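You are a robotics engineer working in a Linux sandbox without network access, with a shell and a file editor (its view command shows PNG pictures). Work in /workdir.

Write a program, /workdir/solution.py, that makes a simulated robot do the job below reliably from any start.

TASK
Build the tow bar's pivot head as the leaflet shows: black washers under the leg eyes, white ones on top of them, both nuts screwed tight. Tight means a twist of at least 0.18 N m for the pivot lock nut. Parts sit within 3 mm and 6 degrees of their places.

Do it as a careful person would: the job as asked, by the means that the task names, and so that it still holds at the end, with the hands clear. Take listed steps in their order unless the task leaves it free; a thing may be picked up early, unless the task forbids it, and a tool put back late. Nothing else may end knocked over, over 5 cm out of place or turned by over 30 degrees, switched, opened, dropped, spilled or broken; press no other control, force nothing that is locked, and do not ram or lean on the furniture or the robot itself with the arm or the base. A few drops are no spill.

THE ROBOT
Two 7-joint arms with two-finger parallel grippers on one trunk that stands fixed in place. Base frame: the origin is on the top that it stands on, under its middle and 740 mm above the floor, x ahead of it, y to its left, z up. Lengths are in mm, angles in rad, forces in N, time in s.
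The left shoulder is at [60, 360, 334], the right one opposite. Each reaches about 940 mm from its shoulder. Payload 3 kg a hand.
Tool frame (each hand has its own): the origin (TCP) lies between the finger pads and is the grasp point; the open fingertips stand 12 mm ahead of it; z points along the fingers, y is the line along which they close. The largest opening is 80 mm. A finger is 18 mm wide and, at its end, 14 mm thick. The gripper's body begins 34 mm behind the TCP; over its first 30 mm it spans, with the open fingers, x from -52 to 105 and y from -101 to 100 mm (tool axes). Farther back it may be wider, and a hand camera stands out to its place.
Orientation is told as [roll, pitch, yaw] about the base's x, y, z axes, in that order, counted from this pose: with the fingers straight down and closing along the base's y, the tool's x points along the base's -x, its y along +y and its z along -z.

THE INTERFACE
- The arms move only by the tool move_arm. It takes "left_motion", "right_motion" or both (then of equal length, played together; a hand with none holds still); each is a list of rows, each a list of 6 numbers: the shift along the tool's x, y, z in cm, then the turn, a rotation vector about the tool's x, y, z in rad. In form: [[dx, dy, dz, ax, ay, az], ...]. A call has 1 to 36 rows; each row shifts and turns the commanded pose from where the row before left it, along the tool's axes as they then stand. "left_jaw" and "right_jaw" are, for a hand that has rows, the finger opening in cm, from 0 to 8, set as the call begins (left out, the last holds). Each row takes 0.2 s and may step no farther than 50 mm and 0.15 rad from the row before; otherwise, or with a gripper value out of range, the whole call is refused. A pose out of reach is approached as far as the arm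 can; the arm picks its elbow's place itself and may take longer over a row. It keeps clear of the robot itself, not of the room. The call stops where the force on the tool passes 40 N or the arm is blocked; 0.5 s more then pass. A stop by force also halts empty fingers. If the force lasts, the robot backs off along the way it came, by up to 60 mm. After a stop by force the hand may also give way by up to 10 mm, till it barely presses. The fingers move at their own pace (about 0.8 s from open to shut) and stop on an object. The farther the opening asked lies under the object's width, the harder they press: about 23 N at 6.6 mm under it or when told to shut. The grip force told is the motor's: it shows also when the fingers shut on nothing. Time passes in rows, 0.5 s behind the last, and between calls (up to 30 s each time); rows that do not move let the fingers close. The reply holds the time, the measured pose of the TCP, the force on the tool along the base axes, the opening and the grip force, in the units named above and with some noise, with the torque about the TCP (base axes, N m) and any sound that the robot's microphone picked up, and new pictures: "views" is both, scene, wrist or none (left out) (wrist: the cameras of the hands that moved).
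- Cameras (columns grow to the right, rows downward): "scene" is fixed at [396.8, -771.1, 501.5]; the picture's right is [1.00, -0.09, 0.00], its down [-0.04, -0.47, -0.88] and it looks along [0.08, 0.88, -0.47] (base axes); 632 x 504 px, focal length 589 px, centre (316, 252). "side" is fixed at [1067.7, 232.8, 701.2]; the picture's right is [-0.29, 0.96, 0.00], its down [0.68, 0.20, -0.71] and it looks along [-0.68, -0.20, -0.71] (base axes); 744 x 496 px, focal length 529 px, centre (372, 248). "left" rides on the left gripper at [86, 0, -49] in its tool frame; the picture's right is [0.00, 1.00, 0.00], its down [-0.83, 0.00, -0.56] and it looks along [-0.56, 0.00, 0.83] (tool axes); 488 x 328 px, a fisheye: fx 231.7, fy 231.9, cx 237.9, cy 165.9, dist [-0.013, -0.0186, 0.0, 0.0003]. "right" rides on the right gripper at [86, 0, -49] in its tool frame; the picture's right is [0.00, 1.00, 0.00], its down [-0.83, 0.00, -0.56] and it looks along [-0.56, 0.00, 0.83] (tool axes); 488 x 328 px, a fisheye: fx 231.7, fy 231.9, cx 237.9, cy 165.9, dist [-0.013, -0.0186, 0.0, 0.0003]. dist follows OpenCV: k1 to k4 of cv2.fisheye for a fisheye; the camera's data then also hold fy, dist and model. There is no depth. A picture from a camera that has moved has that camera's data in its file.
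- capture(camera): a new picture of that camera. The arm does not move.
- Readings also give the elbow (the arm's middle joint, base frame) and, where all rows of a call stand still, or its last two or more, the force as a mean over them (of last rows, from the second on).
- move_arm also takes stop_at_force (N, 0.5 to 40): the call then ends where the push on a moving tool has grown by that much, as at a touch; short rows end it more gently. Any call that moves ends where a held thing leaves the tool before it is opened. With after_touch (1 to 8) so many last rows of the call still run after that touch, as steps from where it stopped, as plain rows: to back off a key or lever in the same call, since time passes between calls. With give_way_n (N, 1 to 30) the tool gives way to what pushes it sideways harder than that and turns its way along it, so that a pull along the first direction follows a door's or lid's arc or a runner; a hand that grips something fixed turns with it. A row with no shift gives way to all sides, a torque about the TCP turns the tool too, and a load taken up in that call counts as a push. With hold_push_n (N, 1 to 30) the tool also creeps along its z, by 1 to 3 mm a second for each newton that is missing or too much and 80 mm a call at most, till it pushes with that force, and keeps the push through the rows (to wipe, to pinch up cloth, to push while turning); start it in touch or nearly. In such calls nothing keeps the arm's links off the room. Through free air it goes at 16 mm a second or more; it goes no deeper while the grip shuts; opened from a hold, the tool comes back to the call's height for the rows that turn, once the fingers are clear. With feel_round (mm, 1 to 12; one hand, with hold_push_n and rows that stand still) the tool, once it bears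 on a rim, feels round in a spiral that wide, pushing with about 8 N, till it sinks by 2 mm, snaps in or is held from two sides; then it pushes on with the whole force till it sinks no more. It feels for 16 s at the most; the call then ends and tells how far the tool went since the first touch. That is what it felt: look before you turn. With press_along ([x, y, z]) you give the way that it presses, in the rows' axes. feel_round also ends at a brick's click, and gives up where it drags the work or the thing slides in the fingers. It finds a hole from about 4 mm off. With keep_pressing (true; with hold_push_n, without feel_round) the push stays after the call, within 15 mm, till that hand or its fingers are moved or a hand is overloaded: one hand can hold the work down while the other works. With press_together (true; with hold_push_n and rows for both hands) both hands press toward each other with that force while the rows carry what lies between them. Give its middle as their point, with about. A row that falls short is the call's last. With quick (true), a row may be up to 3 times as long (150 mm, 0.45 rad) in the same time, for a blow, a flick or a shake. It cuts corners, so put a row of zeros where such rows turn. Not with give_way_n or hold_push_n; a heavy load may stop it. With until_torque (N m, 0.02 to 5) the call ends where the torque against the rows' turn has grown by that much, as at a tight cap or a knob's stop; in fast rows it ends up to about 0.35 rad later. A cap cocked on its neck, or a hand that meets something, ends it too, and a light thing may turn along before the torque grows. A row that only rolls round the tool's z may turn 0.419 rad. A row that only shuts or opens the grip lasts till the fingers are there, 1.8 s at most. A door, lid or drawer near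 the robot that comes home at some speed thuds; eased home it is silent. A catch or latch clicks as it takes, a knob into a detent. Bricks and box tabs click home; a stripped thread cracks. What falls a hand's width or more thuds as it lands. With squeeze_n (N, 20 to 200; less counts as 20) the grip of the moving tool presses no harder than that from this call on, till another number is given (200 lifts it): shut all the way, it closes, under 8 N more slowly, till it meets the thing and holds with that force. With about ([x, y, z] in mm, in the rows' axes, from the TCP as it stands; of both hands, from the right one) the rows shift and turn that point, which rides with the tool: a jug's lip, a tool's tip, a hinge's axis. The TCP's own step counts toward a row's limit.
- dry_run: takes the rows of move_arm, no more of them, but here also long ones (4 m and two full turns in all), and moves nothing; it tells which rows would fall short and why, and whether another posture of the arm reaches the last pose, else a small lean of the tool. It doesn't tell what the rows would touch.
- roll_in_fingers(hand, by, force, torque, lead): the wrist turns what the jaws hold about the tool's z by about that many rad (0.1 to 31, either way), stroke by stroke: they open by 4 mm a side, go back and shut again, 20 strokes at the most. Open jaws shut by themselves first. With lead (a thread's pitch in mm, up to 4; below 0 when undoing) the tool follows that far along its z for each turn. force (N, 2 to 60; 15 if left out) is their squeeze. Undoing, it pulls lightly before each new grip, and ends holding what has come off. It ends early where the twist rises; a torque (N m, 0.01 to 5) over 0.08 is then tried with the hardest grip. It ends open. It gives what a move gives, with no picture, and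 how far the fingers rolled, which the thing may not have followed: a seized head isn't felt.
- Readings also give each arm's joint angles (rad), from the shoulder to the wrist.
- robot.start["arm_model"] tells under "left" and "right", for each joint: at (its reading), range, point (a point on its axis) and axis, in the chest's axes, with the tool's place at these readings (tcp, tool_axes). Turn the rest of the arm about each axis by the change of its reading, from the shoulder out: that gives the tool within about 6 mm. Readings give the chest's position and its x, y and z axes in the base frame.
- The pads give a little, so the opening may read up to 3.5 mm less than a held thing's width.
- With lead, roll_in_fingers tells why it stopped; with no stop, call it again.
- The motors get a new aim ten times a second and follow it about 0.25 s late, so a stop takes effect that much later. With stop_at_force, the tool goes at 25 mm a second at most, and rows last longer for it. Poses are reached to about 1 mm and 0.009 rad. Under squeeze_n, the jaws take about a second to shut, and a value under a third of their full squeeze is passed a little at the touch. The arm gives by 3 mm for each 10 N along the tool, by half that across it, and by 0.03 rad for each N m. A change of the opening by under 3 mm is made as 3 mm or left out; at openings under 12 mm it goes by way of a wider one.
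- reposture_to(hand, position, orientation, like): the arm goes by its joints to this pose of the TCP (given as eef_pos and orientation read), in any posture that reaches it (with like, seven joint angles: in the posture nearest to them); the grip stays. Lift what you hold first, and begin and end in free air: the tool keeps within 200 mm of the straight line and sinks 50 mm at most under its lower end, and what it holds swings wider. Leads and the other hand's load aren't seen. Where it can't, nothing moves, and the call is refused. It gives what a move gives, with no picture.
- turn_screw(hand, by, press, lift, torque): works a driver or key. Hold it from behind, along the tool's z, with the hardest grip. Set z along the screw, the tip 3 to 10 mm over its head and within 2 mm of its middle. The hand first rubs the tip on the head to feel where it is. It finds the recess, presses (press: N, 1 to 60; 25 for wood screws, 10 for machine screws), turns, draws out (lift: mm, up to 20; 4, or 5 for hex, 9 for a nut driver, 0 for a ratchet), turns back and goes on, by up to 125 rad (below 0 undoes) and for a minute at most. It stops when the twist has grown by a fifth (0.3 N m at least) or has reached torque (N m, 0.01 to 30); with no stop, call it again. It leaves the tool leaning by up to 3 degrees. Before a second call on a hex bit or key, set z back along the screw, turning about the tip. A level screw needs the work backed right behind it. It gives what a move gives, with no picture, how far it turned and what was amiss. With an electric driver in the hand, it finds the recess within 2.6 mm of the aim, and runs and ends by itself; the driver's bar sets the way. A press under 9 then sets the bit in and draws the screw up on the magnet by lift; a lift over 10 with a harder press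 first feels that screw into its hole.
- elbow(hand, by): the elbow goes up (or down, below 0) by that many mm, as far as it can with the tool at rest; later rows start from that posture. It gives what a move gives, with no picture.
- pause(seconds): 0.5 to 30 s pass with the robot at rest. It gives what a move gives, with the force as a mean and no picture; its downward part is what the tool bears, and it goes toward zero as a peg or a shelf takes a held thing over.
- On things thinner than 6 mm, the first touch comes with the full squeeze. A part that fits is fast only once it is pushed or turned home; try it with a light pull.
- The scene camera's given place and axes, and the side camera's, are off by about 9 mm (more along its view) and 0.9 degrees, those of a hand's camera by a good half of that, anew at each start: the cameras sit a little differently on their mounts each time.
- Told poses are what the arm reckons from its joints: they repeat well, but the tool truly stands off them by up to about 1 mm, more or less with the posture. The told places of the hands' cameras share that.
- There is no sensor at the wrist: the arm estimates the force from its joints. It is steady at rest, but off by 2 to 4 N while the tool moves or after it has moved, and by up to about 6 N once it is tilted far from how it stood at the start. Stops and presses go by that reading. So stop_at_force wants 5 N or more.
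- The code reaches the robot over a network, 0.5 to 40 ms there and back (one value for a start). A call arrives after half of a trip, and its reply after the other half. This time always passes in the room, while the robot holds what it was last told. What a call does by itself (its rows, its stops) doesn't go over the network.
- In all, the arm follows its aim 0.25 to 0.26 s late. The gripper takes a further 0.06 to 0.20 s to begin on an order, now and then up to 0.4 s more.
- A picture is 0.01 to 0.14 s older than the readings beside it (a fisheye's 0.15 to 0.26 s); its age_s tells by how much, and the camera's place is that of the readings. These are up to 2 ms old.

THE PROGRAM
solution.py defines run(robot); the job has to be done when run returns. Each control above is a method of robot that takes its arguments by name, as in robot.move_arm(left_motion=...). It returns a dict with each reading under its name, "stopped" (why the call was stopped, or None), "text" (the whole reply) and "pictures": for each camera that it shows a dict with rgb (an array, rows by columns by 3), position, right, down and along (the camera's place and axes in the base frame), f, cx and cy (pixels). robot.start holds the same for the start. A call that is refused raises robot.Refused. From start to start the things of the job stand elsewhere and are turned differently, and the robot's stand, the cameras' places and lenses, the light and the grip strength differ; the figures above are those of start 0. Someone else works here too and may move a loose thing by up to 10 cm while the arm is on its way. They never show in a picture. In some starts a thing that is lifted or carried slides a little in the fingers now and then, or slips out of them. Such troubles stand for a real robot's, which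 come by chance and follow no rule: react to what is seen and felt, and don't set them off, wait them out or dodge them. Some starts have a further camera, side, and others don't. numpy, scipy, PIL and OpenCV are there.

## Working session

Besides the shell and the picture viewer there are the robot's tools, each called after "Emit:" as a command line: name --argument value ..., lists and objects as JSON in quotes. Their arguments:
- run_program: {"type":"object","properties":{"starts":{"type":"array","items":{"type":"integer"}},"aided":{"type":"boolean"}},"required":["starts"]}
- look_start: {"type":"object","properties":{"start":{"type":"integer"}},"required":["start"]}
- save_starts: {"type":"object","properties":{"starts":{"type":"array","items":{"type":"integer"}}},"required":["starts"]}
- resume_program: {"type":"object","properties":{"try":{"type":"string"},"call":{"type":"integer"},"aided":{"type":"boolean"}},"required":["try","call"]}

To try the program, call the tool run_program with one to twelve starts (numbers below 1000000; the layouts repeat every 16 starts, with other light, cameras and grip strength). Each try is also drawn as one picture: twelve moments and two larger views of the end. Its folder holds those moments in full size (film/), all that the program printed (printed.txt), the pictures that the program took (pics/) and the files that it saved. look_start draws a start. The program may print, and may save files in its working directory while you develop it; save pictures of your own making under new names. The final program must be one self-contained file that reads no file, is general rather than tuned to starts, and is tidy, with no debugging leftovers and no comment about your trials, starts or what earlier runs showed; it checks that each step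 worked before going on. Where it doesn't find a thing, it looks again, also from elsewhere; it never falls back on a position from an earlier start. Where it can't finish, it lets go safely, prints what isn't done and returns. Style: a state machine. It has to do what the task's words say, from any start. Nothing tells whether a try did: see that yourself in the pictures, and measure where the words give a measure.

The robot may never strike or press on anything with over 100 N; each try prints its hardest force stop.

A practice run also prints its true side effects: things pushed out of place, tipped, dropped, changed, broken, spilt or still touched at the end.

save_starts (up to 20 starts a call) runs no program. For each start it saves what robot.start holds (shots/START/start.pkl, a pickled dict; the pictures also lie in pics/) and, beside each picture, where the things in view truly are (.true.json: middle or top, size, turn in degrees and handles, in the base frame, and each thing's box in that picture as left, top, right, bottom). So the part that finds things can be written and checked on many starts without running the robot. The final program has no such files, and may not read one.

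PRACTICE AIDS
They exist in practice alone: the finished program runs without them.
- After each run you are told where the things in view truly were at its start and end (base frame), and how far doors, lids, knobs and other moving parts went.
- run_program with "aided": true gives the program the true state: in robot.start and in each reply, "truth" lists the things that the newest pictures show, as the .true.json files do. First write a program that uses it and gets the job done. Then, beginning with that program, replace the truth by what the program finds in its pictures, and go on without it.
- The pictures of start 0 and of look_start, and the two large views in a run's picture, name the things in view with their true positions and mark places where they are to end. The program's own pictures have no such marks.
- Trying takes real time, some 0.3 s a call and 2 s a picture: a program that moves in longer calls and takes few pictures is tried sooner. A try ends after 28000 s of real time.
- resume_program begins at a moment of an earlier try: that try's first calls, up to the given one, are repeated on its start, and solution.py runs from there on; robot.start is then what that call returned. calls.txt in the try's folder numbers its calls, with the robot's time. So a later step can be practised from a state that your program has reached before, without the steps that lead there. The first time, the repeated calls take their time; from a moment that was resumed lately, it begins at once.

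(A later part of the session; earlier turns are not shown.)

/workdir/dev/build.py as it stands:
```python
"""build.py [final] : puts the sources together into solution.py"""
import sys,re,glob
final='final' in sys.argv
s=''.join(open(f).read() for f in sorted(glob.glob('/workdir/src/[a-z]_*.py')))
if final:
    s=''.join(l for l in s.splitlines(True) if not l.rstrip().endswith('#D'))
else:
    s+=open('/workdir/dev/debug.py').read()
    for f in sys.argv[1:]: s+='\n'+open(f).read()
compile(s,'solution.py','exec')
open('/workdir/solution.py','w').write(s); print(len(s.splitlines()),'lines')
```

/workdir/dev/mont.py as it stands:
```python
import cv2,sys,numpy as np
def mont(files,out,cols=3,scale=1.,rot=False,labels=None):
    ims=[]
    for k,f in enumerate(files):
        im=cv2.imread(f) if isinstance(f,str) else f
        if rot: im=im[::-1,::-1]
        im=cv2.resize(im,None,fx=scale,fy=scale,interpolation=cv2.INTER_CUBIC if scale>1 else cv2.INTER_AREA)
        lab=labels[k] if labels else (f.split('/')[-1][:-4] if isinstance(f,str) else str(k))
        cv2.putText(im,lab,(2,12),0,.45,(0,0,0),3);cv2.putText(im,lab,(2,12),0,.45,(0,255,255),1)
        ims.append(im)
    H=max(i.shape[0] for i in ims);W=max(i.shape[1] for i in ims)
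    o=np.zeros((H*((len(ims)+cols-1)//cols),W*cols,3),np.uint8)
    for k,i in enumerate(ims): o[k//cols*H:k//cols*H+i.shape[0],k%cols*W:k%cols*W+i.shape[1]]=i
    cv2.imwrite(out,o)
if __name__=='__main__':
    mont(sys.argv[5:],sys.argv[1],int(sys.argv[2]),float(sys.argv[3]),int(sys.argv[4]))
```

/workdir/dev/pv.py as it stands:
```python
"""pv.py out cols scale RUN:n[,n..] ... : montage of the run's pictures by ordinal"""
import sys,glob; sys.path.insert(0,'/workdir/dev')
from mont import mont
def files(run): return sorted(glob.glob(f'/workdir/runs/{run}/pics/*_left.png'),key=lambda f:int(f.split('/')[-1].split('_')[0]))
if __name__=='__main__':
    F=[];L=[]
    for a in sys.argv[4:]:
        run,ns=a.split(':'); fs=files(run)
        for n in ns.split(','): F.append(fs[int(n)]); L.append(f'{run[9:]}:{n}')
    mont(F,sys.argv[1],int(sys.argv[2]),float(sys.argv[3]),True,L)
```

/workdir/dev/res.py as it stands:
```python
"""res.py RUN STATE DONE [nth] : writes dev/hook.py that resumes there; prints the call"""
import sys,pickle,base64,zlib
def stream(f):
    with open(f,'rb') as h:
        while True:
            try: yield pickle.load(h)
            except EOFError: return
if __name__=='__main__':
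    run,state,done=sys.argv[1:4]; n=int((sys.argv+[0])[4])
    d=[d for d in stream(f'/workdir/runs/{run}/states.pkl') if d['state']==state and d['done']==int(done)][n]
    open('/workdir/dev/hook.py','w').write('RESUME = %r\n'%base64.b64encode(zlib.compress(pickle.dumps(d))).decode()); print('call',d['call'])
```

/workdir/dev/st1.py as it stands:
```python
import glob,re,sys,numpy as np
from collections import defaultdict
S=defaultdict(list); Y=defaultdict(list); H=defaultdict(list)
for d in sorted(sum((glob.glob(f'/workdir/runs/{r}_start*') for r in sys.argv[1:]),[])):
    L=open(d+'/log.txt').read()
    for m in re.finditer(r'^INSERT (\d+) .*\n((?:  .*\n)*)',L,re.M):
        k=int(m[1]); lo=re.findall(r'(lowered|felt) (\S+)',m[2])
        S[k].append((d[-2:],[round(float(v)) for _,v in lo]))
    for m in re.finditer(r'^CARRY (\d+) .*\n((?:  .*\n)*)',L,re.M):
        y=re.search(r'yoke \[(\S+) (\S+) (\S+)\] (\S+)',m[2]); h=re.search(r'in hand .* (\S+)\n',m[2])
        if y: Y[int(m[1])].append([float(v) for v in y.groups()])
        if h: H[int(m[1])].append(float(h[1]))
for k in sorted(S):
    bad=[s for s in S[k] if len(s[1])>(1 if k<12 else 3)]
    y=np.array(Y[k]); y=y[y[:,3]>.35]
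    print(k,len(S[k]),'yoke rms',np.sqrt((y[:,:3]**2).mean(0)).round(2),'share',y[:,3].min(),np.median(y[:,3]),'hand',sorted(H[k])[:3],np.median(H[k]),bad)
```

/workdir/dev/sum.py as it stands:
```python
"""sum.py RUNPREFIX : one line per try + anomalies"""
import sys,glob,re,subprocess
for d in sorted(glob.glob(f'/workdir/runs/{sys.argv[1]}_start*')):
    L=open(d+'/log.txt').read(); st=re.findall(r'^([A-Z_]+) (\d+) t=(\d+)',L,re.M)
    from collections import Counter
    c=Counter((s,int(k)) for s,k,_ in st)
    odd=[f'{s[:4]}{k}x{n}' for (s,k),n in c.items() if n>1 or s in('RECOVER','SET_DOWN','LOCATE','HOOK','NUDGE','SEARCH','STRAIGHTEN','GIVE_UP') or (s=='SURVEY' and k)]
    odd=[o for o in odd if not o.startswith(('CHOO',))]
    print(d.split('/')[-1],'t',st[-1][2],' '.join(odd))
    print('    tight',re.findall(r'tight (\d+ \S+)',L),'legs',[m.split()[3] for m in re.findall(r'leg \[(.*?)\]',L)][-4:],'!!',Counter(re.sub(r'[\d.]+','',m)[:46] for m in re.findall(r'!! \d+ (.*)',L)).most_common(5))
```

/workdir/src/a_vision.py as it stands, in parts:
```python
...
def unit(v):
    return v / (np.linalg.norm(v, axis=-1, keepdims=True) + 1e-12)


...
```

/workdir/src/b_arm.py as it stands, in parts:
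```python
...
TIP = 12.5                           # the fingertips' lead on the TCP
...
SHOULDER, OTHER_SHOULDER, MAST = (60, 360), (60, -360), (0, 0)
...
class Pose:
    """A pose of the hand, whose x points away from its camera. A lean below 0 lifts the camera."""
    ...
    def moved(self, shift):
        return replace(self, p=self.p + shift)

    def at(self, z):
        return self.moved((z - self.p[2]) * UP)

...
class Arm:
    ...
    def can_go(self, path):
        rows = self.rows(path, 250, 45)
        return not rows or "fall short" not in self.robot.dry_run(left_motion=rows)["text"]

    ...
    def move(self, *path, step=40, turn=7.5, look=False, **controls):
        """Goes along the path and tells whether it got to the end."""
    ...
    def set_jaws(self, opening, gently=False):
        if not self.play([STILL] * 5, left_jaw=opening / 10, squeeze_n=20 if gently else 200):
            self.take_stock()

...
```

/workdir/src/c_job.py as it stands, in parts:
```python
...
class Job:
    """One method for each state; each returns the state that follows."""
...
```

```bash
cd /workdir; cp -r src tmp/src_v5; python3 dev/sum.py 042 | cut -c1-330; python3 dev/st1.py 042;  python3 dev/lg.py 042_start86 11 11 | grep -v 'none' | grep -v '(0\.[0-9]*,[67][0-9][0-9],' | cut -c1-300 | head -14; grep -B3 -A2 '40 N' runs/042_start8[34]/log.txt -h | cut -c1-150
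```

```text
042_start81 t 1183 INSP11x9 GRAS11x3 SET_11x1 TIGH12x3
    tight ['55 0.18', '2 0.25', '2 0.25', '37 0.30'] legs ['-0.7', '1.8', '-1.1', '1.5'] !! [('move_arm stopped in row  (left hand): the torq', 6)]
042_start82 t 1133 INSP5x2 GRAS5x2 SET_5x1 VERI8x2 STRA8x1 INSP11x5 GRAS11x2 SET_11x1
    tight ['69 0.30', '39 0.47'] legs ['-1.6', '2.3', '-1.8', '2.3'] !! [('move_arm stopped in row  (left hand): the torq', 5)]
042_start83 t 1178 INSP10x2 GRAS10x2 SET_10x1 TIGH12x2 TIGH13x3
    tight ['70 0.12', '2 0.39', '68 0.25', '2 0.24', '2 0.34'] legs ['-0.8', '0.8', '-0.8', '1.3'] !! [('move_arm stopped in row  (left hand): the torq', 1)]
042_start84 t 1061 INSP5x3 GRAS5x2 SET_5x1
    tight ['51 0.28', '38 0.28'] legs ['-0.2', '0.9', '-0.5', '1.4'] !! [('move_arm stopped in row  (left hand): the torq', 4)]
042_start85 t 1095 INSP8x2 GRAS8x2 SET_8x1
    tight ['52 0.33', '54 0.33'] legs ['0.6', '1.5', '-0.1', '1.7'] !! [('move_arm stopped in row  (left hand): the torq', 3)]
042_start86 t 1455 INSP11x91 GRAS11x7 HOOK11x7 NUDG11x7 SURV11x6 GIVE11x1
    tight [] legs ['-0.8', '0.0', '-1.6', '-1.2'] !! [('left hand out of reach, approached as far as t', 1)]
042_start87 t 1306 INSP1x2 INSP2x2 INSP6x3 INSP11x9 GRAS11x9 NUDG11x1 SEAR11x1 SET_11x1 TIGH12x2 INSP13x2 GRAS13x2 CARR13x2 SET_13x1 RECO13x1 SEAR13x1 TIGH13x3
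    tight ['52 0.12', '2 0.27', '43 0.17', '2 0.16', '2 0.35'] legs ['1.6', '1.5', '1.2', '1.4'] !! [('move_arm stopped in row  (left hand): the held', 1)]
042_start89 t 1143 INSP5x3 GRAS5x3 SET_5x1 INSP8x2 GRAS8x2 SET_8x1 TIGH13x2
    tight ['39 0.55', '58 0.24', '2 0.49'] legs ['0.4', '0.8', '-0.4', '0.6'] !! [('move_arm stopped in row  (left hand): the torq', 4)]
042_start94 t 1128 INSP2x3 INSP5x2 GRAS5x2 SET_5x1 INSP11x2 GRAS11x2 SET_11x1
    tight ['85 0.37', '63 0.30'] legs ['-0.8', '-0.2', '-1.4', '0.4'] !! [('move_arm stopped in row  (left hand): the torq', 5)]
042_start95 t 1173 INSP5x2 GRAS5x2 SET_5x1 INSP11x2 GRAS11x2 SET_11x1
    tight ['72 0.29', '40 0.38'] legs ['-1.3', '0.7', '-1.6', '0.7'] !! [('move_arm stopped in row  (left hand): the torq', 2)]
0 10 yoke rms [0.24 0.26 0.13] share 0.83 0.9 hand [0.44, 0.45, 0.46] 0.56 [('83', [32, 12, 12]), ('85', [32, 12, 12]), ('86', [30, 12, 12])]
1 10 yoke rms [0.39 0.37 0.32] share 0.89 0.945 hand [0.57, 0.61, 0.76] 0.815 [('83', [32, 11, 11]), ('84', [39, 12, 12]), ('86', [37, 12, 12]), ('89', [70, 12, 12])]
2 10 yoke rms [0.23 0.38 0.32] share 0.78 0.825 hand [0.6, 0.61, 0.71] 0.8049999999999999 [('84', [50, 12, 12])]
3 10 yoke rms [0.42 0.41 0.31] share 0.79 0.895 hand [0.4, 0.53, 0.61] 0.64 [('83', [40, 31, 31]), ('84', [41, 30, 30]), ('86', [39, 30, 30])]
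4 10 yoke rms [0.27 0.59 0.45] share 0.69 0.725 hand [0.44, 0.46, 0.57] 0.65 []
5 10 yoke rms [0.27 0.3  0.25] share 0.87 0.945 hand [0.66, 0.7, 0.7] 0.775 [('95', [42, 17, 16])]
6 10 yoke rms [0.29 0.3  0.16] share 0.8 0.88 hand [0.64, 0.72, 0.73] 0.76 [('85', [43, 16, 16]), ('87', [23, 15, 15])]
7 10 yoke rms [0.68 0.19 0.51] share 0.56 0.87 hand [0.44, 0.58, 0.62] 0.6799999999999999 []
8 10 yoke rms [0.31 0.55 0.29] share 0.58 0.715 hand [0.54, 0.55, 0.56] 0.58 []
9 10 yoke rms [0.31 0.51 0.19] share 0.79 0.87 hand [0.57, 0.83, 0.85] 0.89 [('83', [71, 43, 43]), ('84', [46, 43, 43]), ('87', [66, 45, 45])]
10 10 yoke rms [0.36 0.32 0.33] share 0.79 0.905 hand [0.64, 0.83, 0.83] 0.875 []
11 9 yoke rms [0.32 0.49 0.4 ] share 0.69 0.77 hand [0.59, 0.62, 0.62] 0.69 []
12 9 yoke rms [0.57 0.33 0.4 ] share 0.85 0.94 hand [0.46, 0.52, 0.56] 0.64 []
13 9 yoke rms [0.41 0.5  0.46] share 0.7 0.82 hand [0.45, 0.49, 0.5] 0.53 []

CHO11#353|[(0.6,141,-277)]|[141 -276]1.86p84 HOO|key left hand out of reach,approached as far as the arm can row 14 (row 14: the arm would meet the robot's body; short by 35.0 mm and 0.0 rad)|!! 642 left hand out of reach,approached as far as the arm can: row 14 (row 14: the arm would meet the robot
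CHO11#813|[(0.23,332,63)]|[347 41 42]0.25~[354 38 43 0 -27 -39]0.70p96|[360 26 6]0.37~[350 24 28 0 31 28]0.58p98
SUR11#830
CHO11#850|[(0.77,141,-276)]|[141 -276]1.80p114 HOO NUD
CHO11#1342|[(0.06,64,-268)]|[64 -274 10]0.49p137
CHO11#1346|[(0.13,-6,-111)]|[1 -109 15]0.44~[-3 -112 2 0 28 -41]0.56p139
CHO11#1356|[(0.04,378,-32)]
SUR11#1356
CHO11#1376|[(0.67,142,-276)]|[142 -276]1.83p151 HOO NUD
CHO11#1572|[(0.18,356,26)]|[361 16 3]0.34~[349 36 56 0 38 29]0.70p165|[335 35 14]0.29~[346 24 55 0 -31 -31]0.76p167|[343 7 10]0.42~[344 24 45 0 17 44]0.73p169
CHO11#1590|[(0.03,519,-20)]
SUR11#1590
CHO11#1610|[(0.78,141,-276)]|[141 -276]1.85p184 HOO NUD
```

```bash
cd /workdir; awk '/^CHOOSE 11 .*#353/,/^CHOOSE 11 .*#813/' runs/042_start86/log.txt | cut -c1-330 | head -16; grep -A4 '^HOOK' runs/038_start70/log.txt runs/042_start9[45]/log.txt runs/037*/log.txt runs/040_start7[46]/log.txt -h| cut -c1-200; grep -B3 -A2 'limit at' runs/042_start8[34]/log.txt -h | cut -c1-150; grep -c "40" runs/042_start83/printed.txt; python3 dev/pv.py tmp/a.png 2 1.4 042_start86:83,84,113,114
```

```text
CHOOSE 11 t=563 #353
bolt washer [(0.6, 141, -277), (0.42, 140, -276), (0.42, 140, -276)]
INSPECT 11 t=563 #353
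  lt washer [141.0 -276.1 -0.3 0.0] 1.86 leaning [140.9 -276.1 -0.3 0.0 -0.4 0.6] 1.87 pic84
GRASP 11 t=569 #367
HOOK 11 t=569 #440
  key left hand out of reach, approached as far as the arm can row 14 (row 14: the arm would meet the robot's body; short by 35.0 mm and 0.0 rad)
  !! 642 left hand out of reach, approached as far as the arm can: row 14 (row 14: the arm would meet the robot's body; short by 35.0 mm and 0.0 rad) [120.3 -234.6 155.9] [182.1 190.0 585.1]
SHORT [0.5 -0.5 115.7] 0.01 {'left_jaw': 8.0}
NUDGE 11 t=598 #769
CHOOSE 11 t=598 #793
bolt washer [(0.4, 750, 176), (0.3, 761, 170), (0.22, 759, 194)]
INSPECT 11 t=598 #793
  lt washer [750.7 177.5 9.1 0.0] 0.74 leaning [745.6 175.7 14.7 0.0 3.6 4.0] 0.80 pic86
INSPECT 11 t=612 #797
  lt washer [748.2 179.2 11.2 0.0] 0.72 leaning [748.3 180.2 9.3 0.0 7.8 -3.5] 0.91 pic88
HOOK 11 t=583 #388
  key left hand out of reach, approached as far as the arm can row 13 (row 13: the arm would meet the robot's body; short by 32.0 mm and 0.0 rad)
  !! 490 left hand out of reach, approached as far as the arm can: row 13 (row 13: the arm would meet the robot's body; short by 32.0 mm and 0.0 rad) [121.0 -233.8 152.2] [175.2 187.1 586.1]
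SHORT [-0.2 0.2 112.0] 0.00 {'left_jaw': 8.0}
  touch [121.9 -233.6 15.1] 30.00 -48 79.90 [-0.4 -0.5 3.4] [-1.5 -0.1 4.6]
--
HOOK 11 t=638 #574
  !! 664 left hand out of reach, approached as far as the arm can: row 8 (row 8: the arm would meet the robot's body; short by 35.0 mm and 0.0 rad) [142.1 -253.8 155.3] [200.1 157.0 548.1]
SHORT [-0.9 0.1 115.1] 0.00 {'left_jaw': 3.0}
  touch [121.1 -234.1 15.2] 30.00 -45 79.70 [-0.1 -0.2 -0.2] [-3.3 0.0 4.3]
  shut [0.2 -0.2 -0.2] [-2.5 0.6 2.6] 5.00
--
HOOK 10 t=64 #53
  key left hand out of reach, approached as far as the arm can row 10 (row 10: the arm would meet the robot's body; short by 34.0 mm and 0.0 rad)
  !! 153 left hand out of reach, approached as far as the arm can: row 10 (row 10: the arm would meet the robot's body; short by 34.0 mm and 0.0 rad) [120.3 -233.0 153.8] [9.1 144.0 573.9]
SHORT [-0.2 0.6 113.6] 0.00 {'left_jaw': 8.0}
  touch [117.6 -235.2 15.1] 35.00 -48 80.20 [-0.6 -0.1 0.6] [-3.0 -2.8 -1.3]
0
```

View /workdir/tmp/a.png

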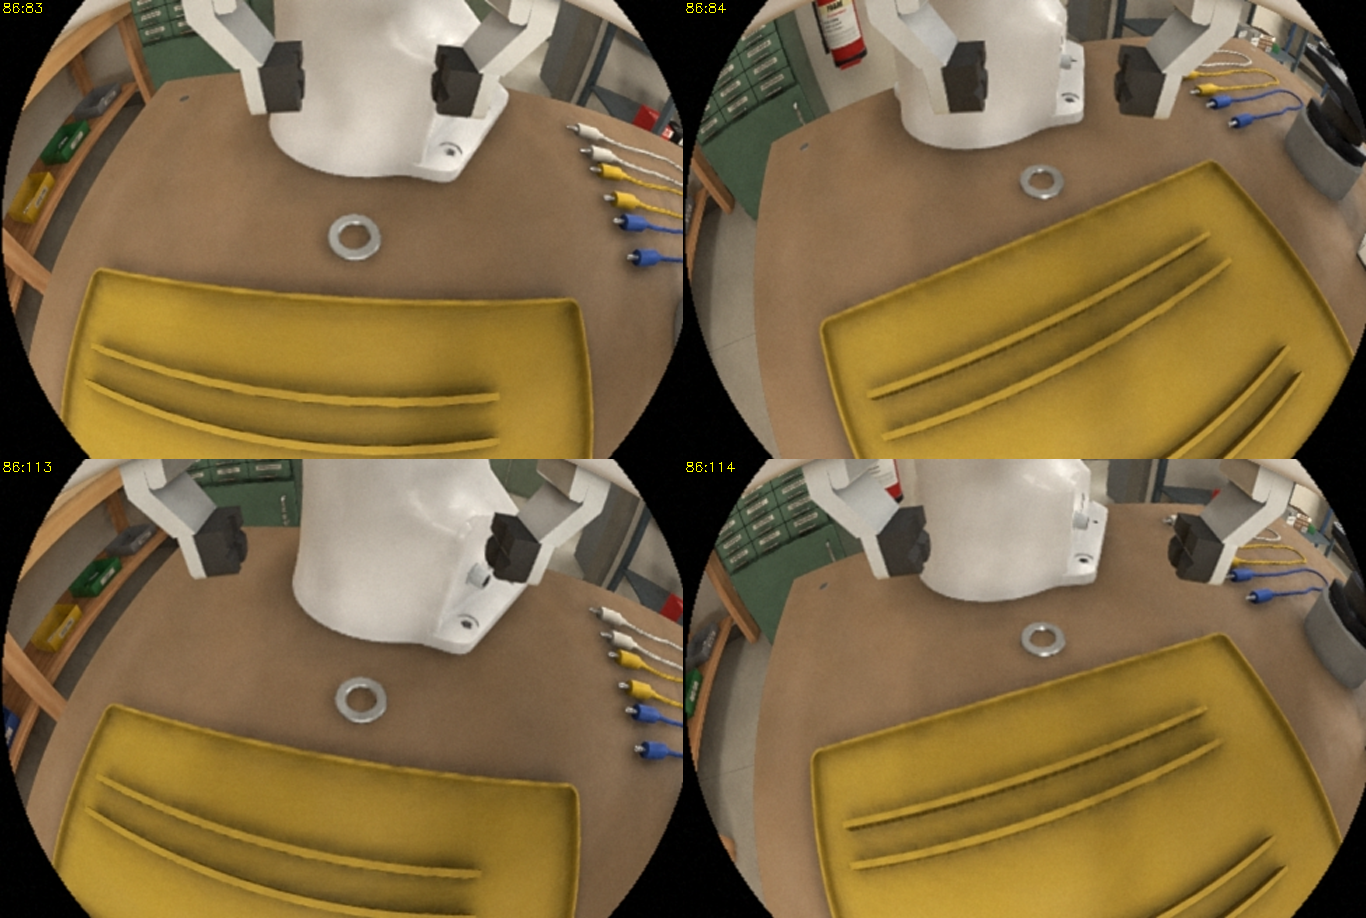

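```bash
cd /workdir; cat > dev/x6.py <<'E'

def hook(self):
    arm = self.arm; part = self.part[:3]; out = unit(np.append(part[:2] - OTHER_SHOULDER, 0))
    arm.move(arm.pose.at(120))
    for opening in (80, 1):
        arm.set_jaws(opening)
        for lean in (-48, -42, -35, 17, 10):
            for side in ((1, -1) if opening > 2 else (0,)):
                line = []
                for yaw in (range(-15, 106, 5) if lean < 0 else range(-200, -90, 10)):
                    for off in (24, 18, 12, 8, 4, 0, -4, None):
                        if off is None: break
                        pose = Pose(part + off * out, yaw, lean); pose = pose.moved(pose.axes @ (9 * np.sign(lean), side * (opening / 2 + 7), TIP))
                        far = pose.moved(90 * out)
                        if not arm.can_go([far.at(120), far.at(65), pose.at(65), pose]): break
                        last = off
                    if off != 24: line.append(f"{yaw}:{last}")
                print(opening, lean, side, " ".join(line))
    return None
Job.hook = hook
E
python3 dev/res.py 042_start86 HOOK 11; python3 dev/build.py dev/hook.py dev/x6.py
```

```text
call 440
1799 lines
```

Emit:
resume_program --try "042_start86" --call 440

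```text
start 86: the program ran to its end; ended at 591 s after 577 calls; force stops 0; side effects: none; picture: runs/043_start86/film.png
truly, at the start (base frame, mm): tow bar yoke middle [374.0, 8.0, 37.0], turned 48.0 degrees; pivot bushing middle [134.0, -148.0, 20.0], turned 45.0 degrees; black thrust washer middle [290.0, -283.0, 15.0], turned 45.0 degrees; leg eye middle [614.0, 110.0, 16.0], turned 45.0 degrees; white thrust washer middle [237.0, -230.0, 15.0], turned 45.0 degrees; pivot bolt washer middle [142.0, -276.0, 2.0], turned 73.0 degrees; pivot bushing middle [219.0, -64.0, 20.0], turned 45.0 degrees; black thrust washer middle [354.0, -219.0, 15.0], turned 45.0 degrees; leg eye middle [668.0, 164.0, 16.0], turned 45.0 degrees; white thrust washer middle [301.0, -166.0, 15.0], turned 45.0 degrees; pivot bolt washer middle [231.0, 68.0, 2.0], turned -83.0 degrees; leg bumper middle [177.0, -106.0, 18.0], turned 45.0 degrees; yoke top plate middle [569.0, 251.0, 17.0], turned 45.0 degrees; pivot lock nut middle [749.0, 176.0, 12.0], turned 45.0 degrees; pivot lock nut middle [696.0, 229.0, 12.0], turned 45.0 degrees; brown bullet plug middle [546.0, 443.0, 7.0], turned -135.0 degrees
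truly, at the end (base frame, mm): tow bar yoke middle [374.0, 8.0, 37.0], turned 48.0 degrees; pivot bushing middle [393.0, -70.0, 28.0], turned 180.0 degrees; black thrust washer middle [393.0, -70.0, 14.0], turned 170.0 degrees; leg eye middle [409.0, -100.0, 27.0], turned 30.0 degrees; white thrust washer middle [454.0, -2.0, 41.0], turned -73.0 degrees; pivot bolt washer middle [142.0, -276.0, 2.0], turned 73.0 degrees; pivot bushing middle [454.0, -2.0, 28.0], turned -85.0 degrees; black thrust washer middle [454.0, -2.0, 14.0], turned -72.0 degrees; leg eye middle [485.0, -16.0, 27.0], turned 65.0 degrees; white thrust washer middle [393.0, -71.0, 41.0], turned 169.0 degrees; pivot bolt washer middle [454.0, -2.0, 53.0], turned 10.0 degrees; leg bumper middle [424.0, -37.0, 26.0], turned 93.0 degrees; yoke top plate middle [423.0, -36.0, 47.0], turned 48.0 degrees; pivot lock nut middle [749.0, 176.0, 12.0], turned 45.0 degrees; pivot lock nut middle [696.0, 229.0, 12.0], turned 45.0 degrees; pivot washer tray middle [255.0, -184.0, 7.0], turned 45.0 degrees
80 -48 1 -15:12 -10:8 -5:4 0:4 5:0 10:4 15:4 20:4 25:8 30:12 35:18 40:24 45:24
80 -48 -1 50:24 55:24 60:18 65:18 70:12 75:8 80:8 85:4 90:4 95:4 100:4 105:24
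80 -42 1 -15:18 -10:12 -5:8 0:4 5:4 10:4 15:4 20:4 25:4 30:8 35:18 40:18 45:24
80 -42 -1 45:24 50:24 55:24 60:18 65:12 70:12 75:8 80:4 85:4 90:4 95:4 100:8 105:18
80 -35 1 -15:24 -10:18 -5:18 0:12 5:4 10:4 15:4 20:4 25:8 30:18 35:24
80 -35 -1 55:24 60:18 65:12 70:8 75:4 80:4 85:4 90:8 95:12 100:18 105:24
80 17 1 -130:24 -120:18 -110:12 -100:18
80 17 -1 -170:18 -160:12 -150:12 -140:24
80 10 1 -120:24 -110:18 -100:24
80 10 -1 -160:18 -150:18
1 -48 0 -5:24 0:24 5:24 10:24 15:24 20:24 25:24 30:24
1 -42 0 -5:24 0:24 5:24 10:24
1 -35 0 
1 17 0 
1 10 0
```

```bash
cd /workdir && wc -l src/*.py && grep -n "def \|^class " src/c_job.py | head -150
```

```text
  612 src/a_vision.py
  264 src/b_arm.py
  834 src/c_job.py
 1710 total
8:class Step:
18:def pair(kind, seat, entry, home, splay=0.0):
44:class State(Enum):
69:class Stuck(Exception):
73:class Job:
76:    def __init__(self, robot):
92:    def run(self):
105:    def step(self):
108:    def attempt(self, what, limit):
115:    def seat_of(self, step):
118:    def bodies(self, steps):
121:    def obstacles(self):
130:    def under_legs(self, point, margin):
134:    def on_bench(self, point):
140:    def holds(self):
143:    def underside(self):
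146:    def picture(self):
153:    def loose_in(self, picture):
164:    def on_deck(self, point):
169:    def way_to(self, goal, opening, then=()):
197:    def travel(self, goal, opening=None, then=(), look=True):
207:    def look_at(self, target, height, angles, yaw=None, unlike=None):
221:    def look_twice(self, target, height, angles, yaw=None):
227:    def leads_for(self, kind):
234:    def add_leads(self, kind, pictures, least, barred=()):
241:    def drop_leads(self, place):
244:    def rule_out(self, *places):
250:    def follow_yoke(self, pictures):
263:    def take_up(self, place):
270:    def let_go(self):
276:    def prepare(self):
281:    def survey(self):
298:    def calibrate(self):
312:        def scene(pictures):
330:    def choose(self):
347:    def inspect(self):
380:    def grasps(self):
399:    def drawbacks(self, grip, pose, foot, room):
415:    def spot(self):
418:    def mark(self, grip, pose):
422:    def grasp(self):
460:    def see_in_hand(self, picture, leeway):
468:    def hand_over_seat(self, height):
478:    def carry(self):
493:    def insert(self):
522:    def turn_nut(self, angle, **controls):
531:    def jaws_forced(self, by):
536:    def screw(self):
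546:    def tighten(self):
568:    def release(self):
573:    def press(self):
590:    def verify(self):
623:    def leg_step(self):
627:    def askew_leg(self, pictures):
639:    def straighten(self):
655:    def hooks(self, opening, lean):
667:    def hook(self):
690:    def slides(self, top):
700:    def nudge(self):
718:    def patch(self, margin):
724:    def bare_spots(self, patch):
739:    def hand_laying(self, spot, yaw):
751:    def lay_on(self, spot, patch, allowed, yaw):
769:    def set_down(self):
780:    def recover(self):
791:    def search(self):
801:    def locate(self):
816:    def finish(self):
823:    def give_up(self):
832:def run(robot):
```

```bash
cd /workdir && cat src/b_arm.py
```

```text
# ---------------------------------------------------------------------------------------------
# Moving
# ---------------------------------------------------------------------------------------------

FINGERS_DOWN = np.diag([-1.0, 1.0, -1.0])
TIP = 12.5                           # the fingertips' lead on the TCP
LENS = np.array([-86.0, 0.0, 49.0])  # the camera, in the hand's frame
SHOULDER, OTHER_SHOULDER, MAST = (60, 360), (60, -360), (0, 0)
REACH = 790.0
CRAMPED = 180.0                      # this near the idle arm's base, the hand cannot stand upright
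STILL = [0.0] * 6
PARKED = (0.45, -0.2, -2.02, 1.7, 0.0, 1.4, 0.0)  # joints of the idle arm, turned off the bench


@dataclass(frozen=True)
class Pose:
    """A pose of the hand, whose x points away from its camera. A lean below 0 lifts the camera."""
    p: np.ndarray
    yaw: float
    lean: float = 0.0

    @cached_property
    def axes(self):
        return Rotation.from_euler("ZY", [self.yaw, -self.lean], degrees=True).as_matrix()

    def moved(self, shift):
        return replace(self, p=self.p + shift)

    def at(self, z):
        return self.moved((z - self.p[2]) * UP)

    def back(self, distance):
        return self.moved(distance * self.axes[:, 2])


def between(path, step, turn):
    """Poses along a path, after its first one, no more than step and turn apart."""
    for a, b in zip(path, path[1:]):
        shift, yaw, lean = b.p - a.p, b.yaw - a.yaw, b.lean - a.lean
        count = int(np.ceil(max(np.linalg.norm(shift) / step, np.hypot(yaw, lean) / turn)))
        for t in np.arange(1, count + 1) / max(count, 1):
            yield Pose(a.p + t * shift, a.yaw + t * yaw, a.lean + t * lean)


def view(target, yaw, height, angle, aside=0):
    """The pose whose camera stands height above the target and sees it angle off the vertical."""
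    camera = target + height * (UP - np.tan(np.radians(angle)) * heading(yaw))
    return Pose(camera - Pose(camera, yaw + aside).axes @ LENS, yaw + aside)


def easy_yaw(point):
    """The yaw in the middle of the wrist's range when the hand is over this point."""
    return bearing(point[:2] - SHOULDER) - 45


def wound(pose):
    """The same pose, its yaw counted as the wrist has to turn to it."""
    middle = easy_yaw(pose.p)
    return replace(pose, yaw=middle + wrap(pose.yaw - middle))


def within_reach(pose):
    return apart(pose.p, SHOULDER) < REACH and abs(pose.yaw - easy_yaw(pose.p)) < 152 + 0.7 * abs(pose.lean)


def way_out(pose, low, high):
    """A path up to a height that first leads away from the idle arm, if that is near."""
    away = unit(np.append(pose.p[:2] - OTHER_SHOULDER, 0)) * max(CRAMPED + 100 - apart(pose.p, OTHER_SHOULDER), 0)
    low = max(low, pose.p[2])
    return [pose.at(low), pose.moved(away).at(low), pose.moved(away).at(high)]


def grazes_mast(pose):
    """Whether the forearm would have to swing round the mast."""
    line = np.linspace(SHOULDER, pose.p[:2], 30)
    return bool(np.linalg.norm(line - MAST, axis=1).min() < 100)


class Arm:
    """The left arm, which does all the work."""

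    def __init__(self, robot):
        self.robot, self.reply = robot, robot.start
        self.take_stock()

    @property
    def p(self):
        return np.array(self.reply["left_eef_pos"], float)

    @property
    def axes(self):
        return Rotation.from_euler("xyz", self.reply["left_orientation"]).as_matrix()

    @property
    def width(self):
        return self.reply["left_gripper_width"]

    @property
    def shot(self):
        return self.reply["pictures"]["left"]

    def take_stock(self):
        """Counts further rows from where the hand is, as the robot does after a stop."""
        yaw = bearing(self.axes[:, 1]) - 90
        lean = float(np.degrees(np.arcsin(-self.axes[:, 2] @ heading(yaw))))
        self.pose, self.aimed_axes = wound(Pose(self.p, yaw, lean)), self.axes

    def take_place(self):
        """Counts further rows from the measured position, which takes out what it is off by."""
        self.pose = replace(self.pose, p=self.p)

    def rows(self, path, step, turn):
        rows, p, tool = [], self.pose.p, self.aimed_axes @ FINGERS_DOWN
        for pose in between([self.pose, *path], step, turn):
            then = pose.axes @ FINGERS_DOWN
            turning = Rotation.from_matrix(tool.T @ then).as_rotvec()
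            rows.append(np.append((pose.p - p) @ tool / 10, turning).tolist())
            p, tool = pose.p, then
        return rows

    def can_go(self, path):
        rows = self.rows(path, 250, 45)
        return not rows or "fall short" not in self.robot.dry_run(left_motion=rows)["text"]

    def play(self, rows, look=False, **controls):
        """Sends rows in as many calls as it takes; tells whether they all ran."""
        while rows:
            part, rows = rows[:36], rows[36:]
            views = "wrist" if look and not rows else "none"
            self.reply = self.robot.move_arm(left_motion=part, views=views, **controls)
            if self.reply["stopped"]:
                return False
        return True

    def move(self, *path, step=40, turn=7.5, look=False, **controls):
        """Goes along the path and tells whether it got to the end."""
        rows = self.rows(path, step, turn)
        if rows:
            self.pose, self.aimed_axes = path[-1], path[-1].axes
        ran = self.play(rows + [STILL] * (1 + look), look, **controls)
        twist = Rotation.from_matrix(self.axes.T @ self.aimed_axes).magnitude()
        arrived = ran and twist < 0.04 and np.linalg.norm(self.p - self.pose.p) < 5
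        if not ran and "stop_at_force" in controls and twist < 0.02:
            self.take_place()
        elif not arrived:
            if ran: note("SHORT", self.p - self.pose.p, twist, controls)  #D
            self.take_stock()
        return arrived

    def home_in(self, pose):
        """Goes to a pose close by, in as many goes as it takes to get right onto it."""
        for _ in range(4):
            self.take_place()
            if not self.move(pose, step=8):
                return False
            if apart(self.p, pose.p) < 0.35 and abs(self.p[2] - pose.p[2]) < 0.7:
                break
        return True

    def lower(self, distance, along=UP, step=1.5):
        """Goes down gently, by that distance or till it touches; tells whether it touched."""
        self.move(self.pose.moved(-distance * along), step=step, stop_at_force=6)
        return bool(self.reply["stopped"])

    def ease(self):
        """Lifts off what the hand bears on, so that the fingers can move."""
        if self.reply["stopped"] or self.p[2] > self.pose.p[2] + 1:
            self.move(self.pose.at(self.p[2] + 0.4))

    def set_jaws(self, opening, gently=False):
        if not self.play([STILL] * 5, left_jaw=opening / 10, squeeze_n=20 if gently else 200):
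            self.take_stock()

    def feel_for_hole(self, radius):
        down = -UP @ self.aimed_axes @ FINGERS_DOWN
        self.play([STILL] * 3, hold_push_n=8, feel_round=radius, press_along=down.tolist())
        self.take_stock()

    def roll(self, angle, lead=0.0, **controls):
        """Turns clockwise about the TCP, sinking by the lead for each turn; tells how far."""
        yaw = self.pose.yaw
        end = replace(self.pose.moved(-lead * angle / 360 * UP), yaw=yaw - angle)
        self.move(end, turn=22, **controls)
        return yaw - self.pose.yaw

    def twist(self):
        """The torque against turning clockwise, as a mean of several readings."""
        readings = []
        for _ in range(12):
            self.play([STILL])
            readings.append(self.reply["left_torque"][2])
        return float(np.mean(readings))

    def park_other(self):
        model = self.robot.start["arm_model"]["right"]
        p, tool = np.array(model["tcp"], float), np.array(model["tool_axes"]).T
        for joint in reversed(range(7)):
            turn = Rotation.from_rotvec(np.array(model["axis"][joint])
                                        * (PARKED[joint] - model["at"][joint])).as_matrix()
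            p, tool = model["point"][joint] + turn @ (p - model["point"][joint]), turn @ tool
        self.reply = self.robot.reposture_to(
            hand="right", position=(p + self.robot.start["chest position"]).tolist(),
            orientation=Rotation.from_matrix(tool @ FINGERS_DOWN).as_euler("xyz").tolist(),
            like=list(PARKED))


# ---------------------------------------------------------------------------------------------
# Keeping clear
# ---------------------------------------------------------------------------------------------

HAND_BOXES = [[(-32, -101, 34), (32, 101, 120)],    # body
              [(0, -30, 45), (52, 30, 120)],        # box on its front
              [(-105, -22, 34), (0, 22, 90)],       # camera
              [(-62, -62, 120), (62, 62, 300)]]     # wrist


def hand_boxes(opening):
    """The hand as boxes in its own frame, each given by two corners."""
    half = opening / 2
    finger = np.array([[(-9, half, -TIP), (9, half + 14, 5)], [(-11, half, 5), (11, half + 28, 34)]])
    return np.vstack([HAND_BOXES, finger, np.sort(finger * (1, -1, 1), axis=1)])


def spaced(low, high, step=10):
    return np.linspace(low, high, int(np.ceil((high - low) / step)) + 1)


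HAND_POINTS = np.vstack([grid(*(spaced(a, b, 12) for a, b in zip(*box))) for box in HAND_BOXES[:3]])


def hand_at(pose):
    """Points that fill the hand's body."""
    return pose.p + HAND_POINTS @ pose.axes.T


def column(middle, radius, low, high):
    return np.vstack([circle(radius, z, x=middle[0], y=middle[1])[:, :3] for z in spaced(low, high, 20)])


def leaflet_points(foot, back, half):
    across, up = np.cross(back, UP), 0.45 * back + 0.89 * UP
    return foot + grid(spaced(-half, half, 20), spaced(0, 320, 20)) @ [across, up]


ROBOT_POINTS = np.vstack([column(MAST, 60, 0, 140), column(MAST, 25, 140, 400),
                          column(OTHER_SHOULDER, 58, 0, 400)])
BOLTS = [column((x, 0), 8, 33, BOLT_TOP) for x in (-BOLT_X, BOLT_X)]
TUBE = grid(spaced(-25, 25), spaced(49, 165), [15, DECK])
YOKE_BODIES = [np.array([(*corner, z) for corner in YOKE_PLATE for z in (0, 12)]), TUBE, *BOLTS]
YOKE_POINTS = np.vstack([grid(spaced(-78, 78), spaced(-32, 22), [5]), TUBE, *BOLTS])


def above_tips(pose, points):
    """The points that stand higher than what the fingertips may come down on."""
    return points[points[:, 2] > pose.p[2] - TIP + 5]


def clearance(pose, boxes, points):
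    """The least distance between boxes that ride with the hand and points of the room."""
    local = (points - pose.p) @ pose.axes
    gaps = np.maximum(np.maximum(boxes[:, :1] - local, local - boxes[:, 1:]), 0)
    return float(np.sqrt((gaps ** 2).sum(axis=-1).min()))
```

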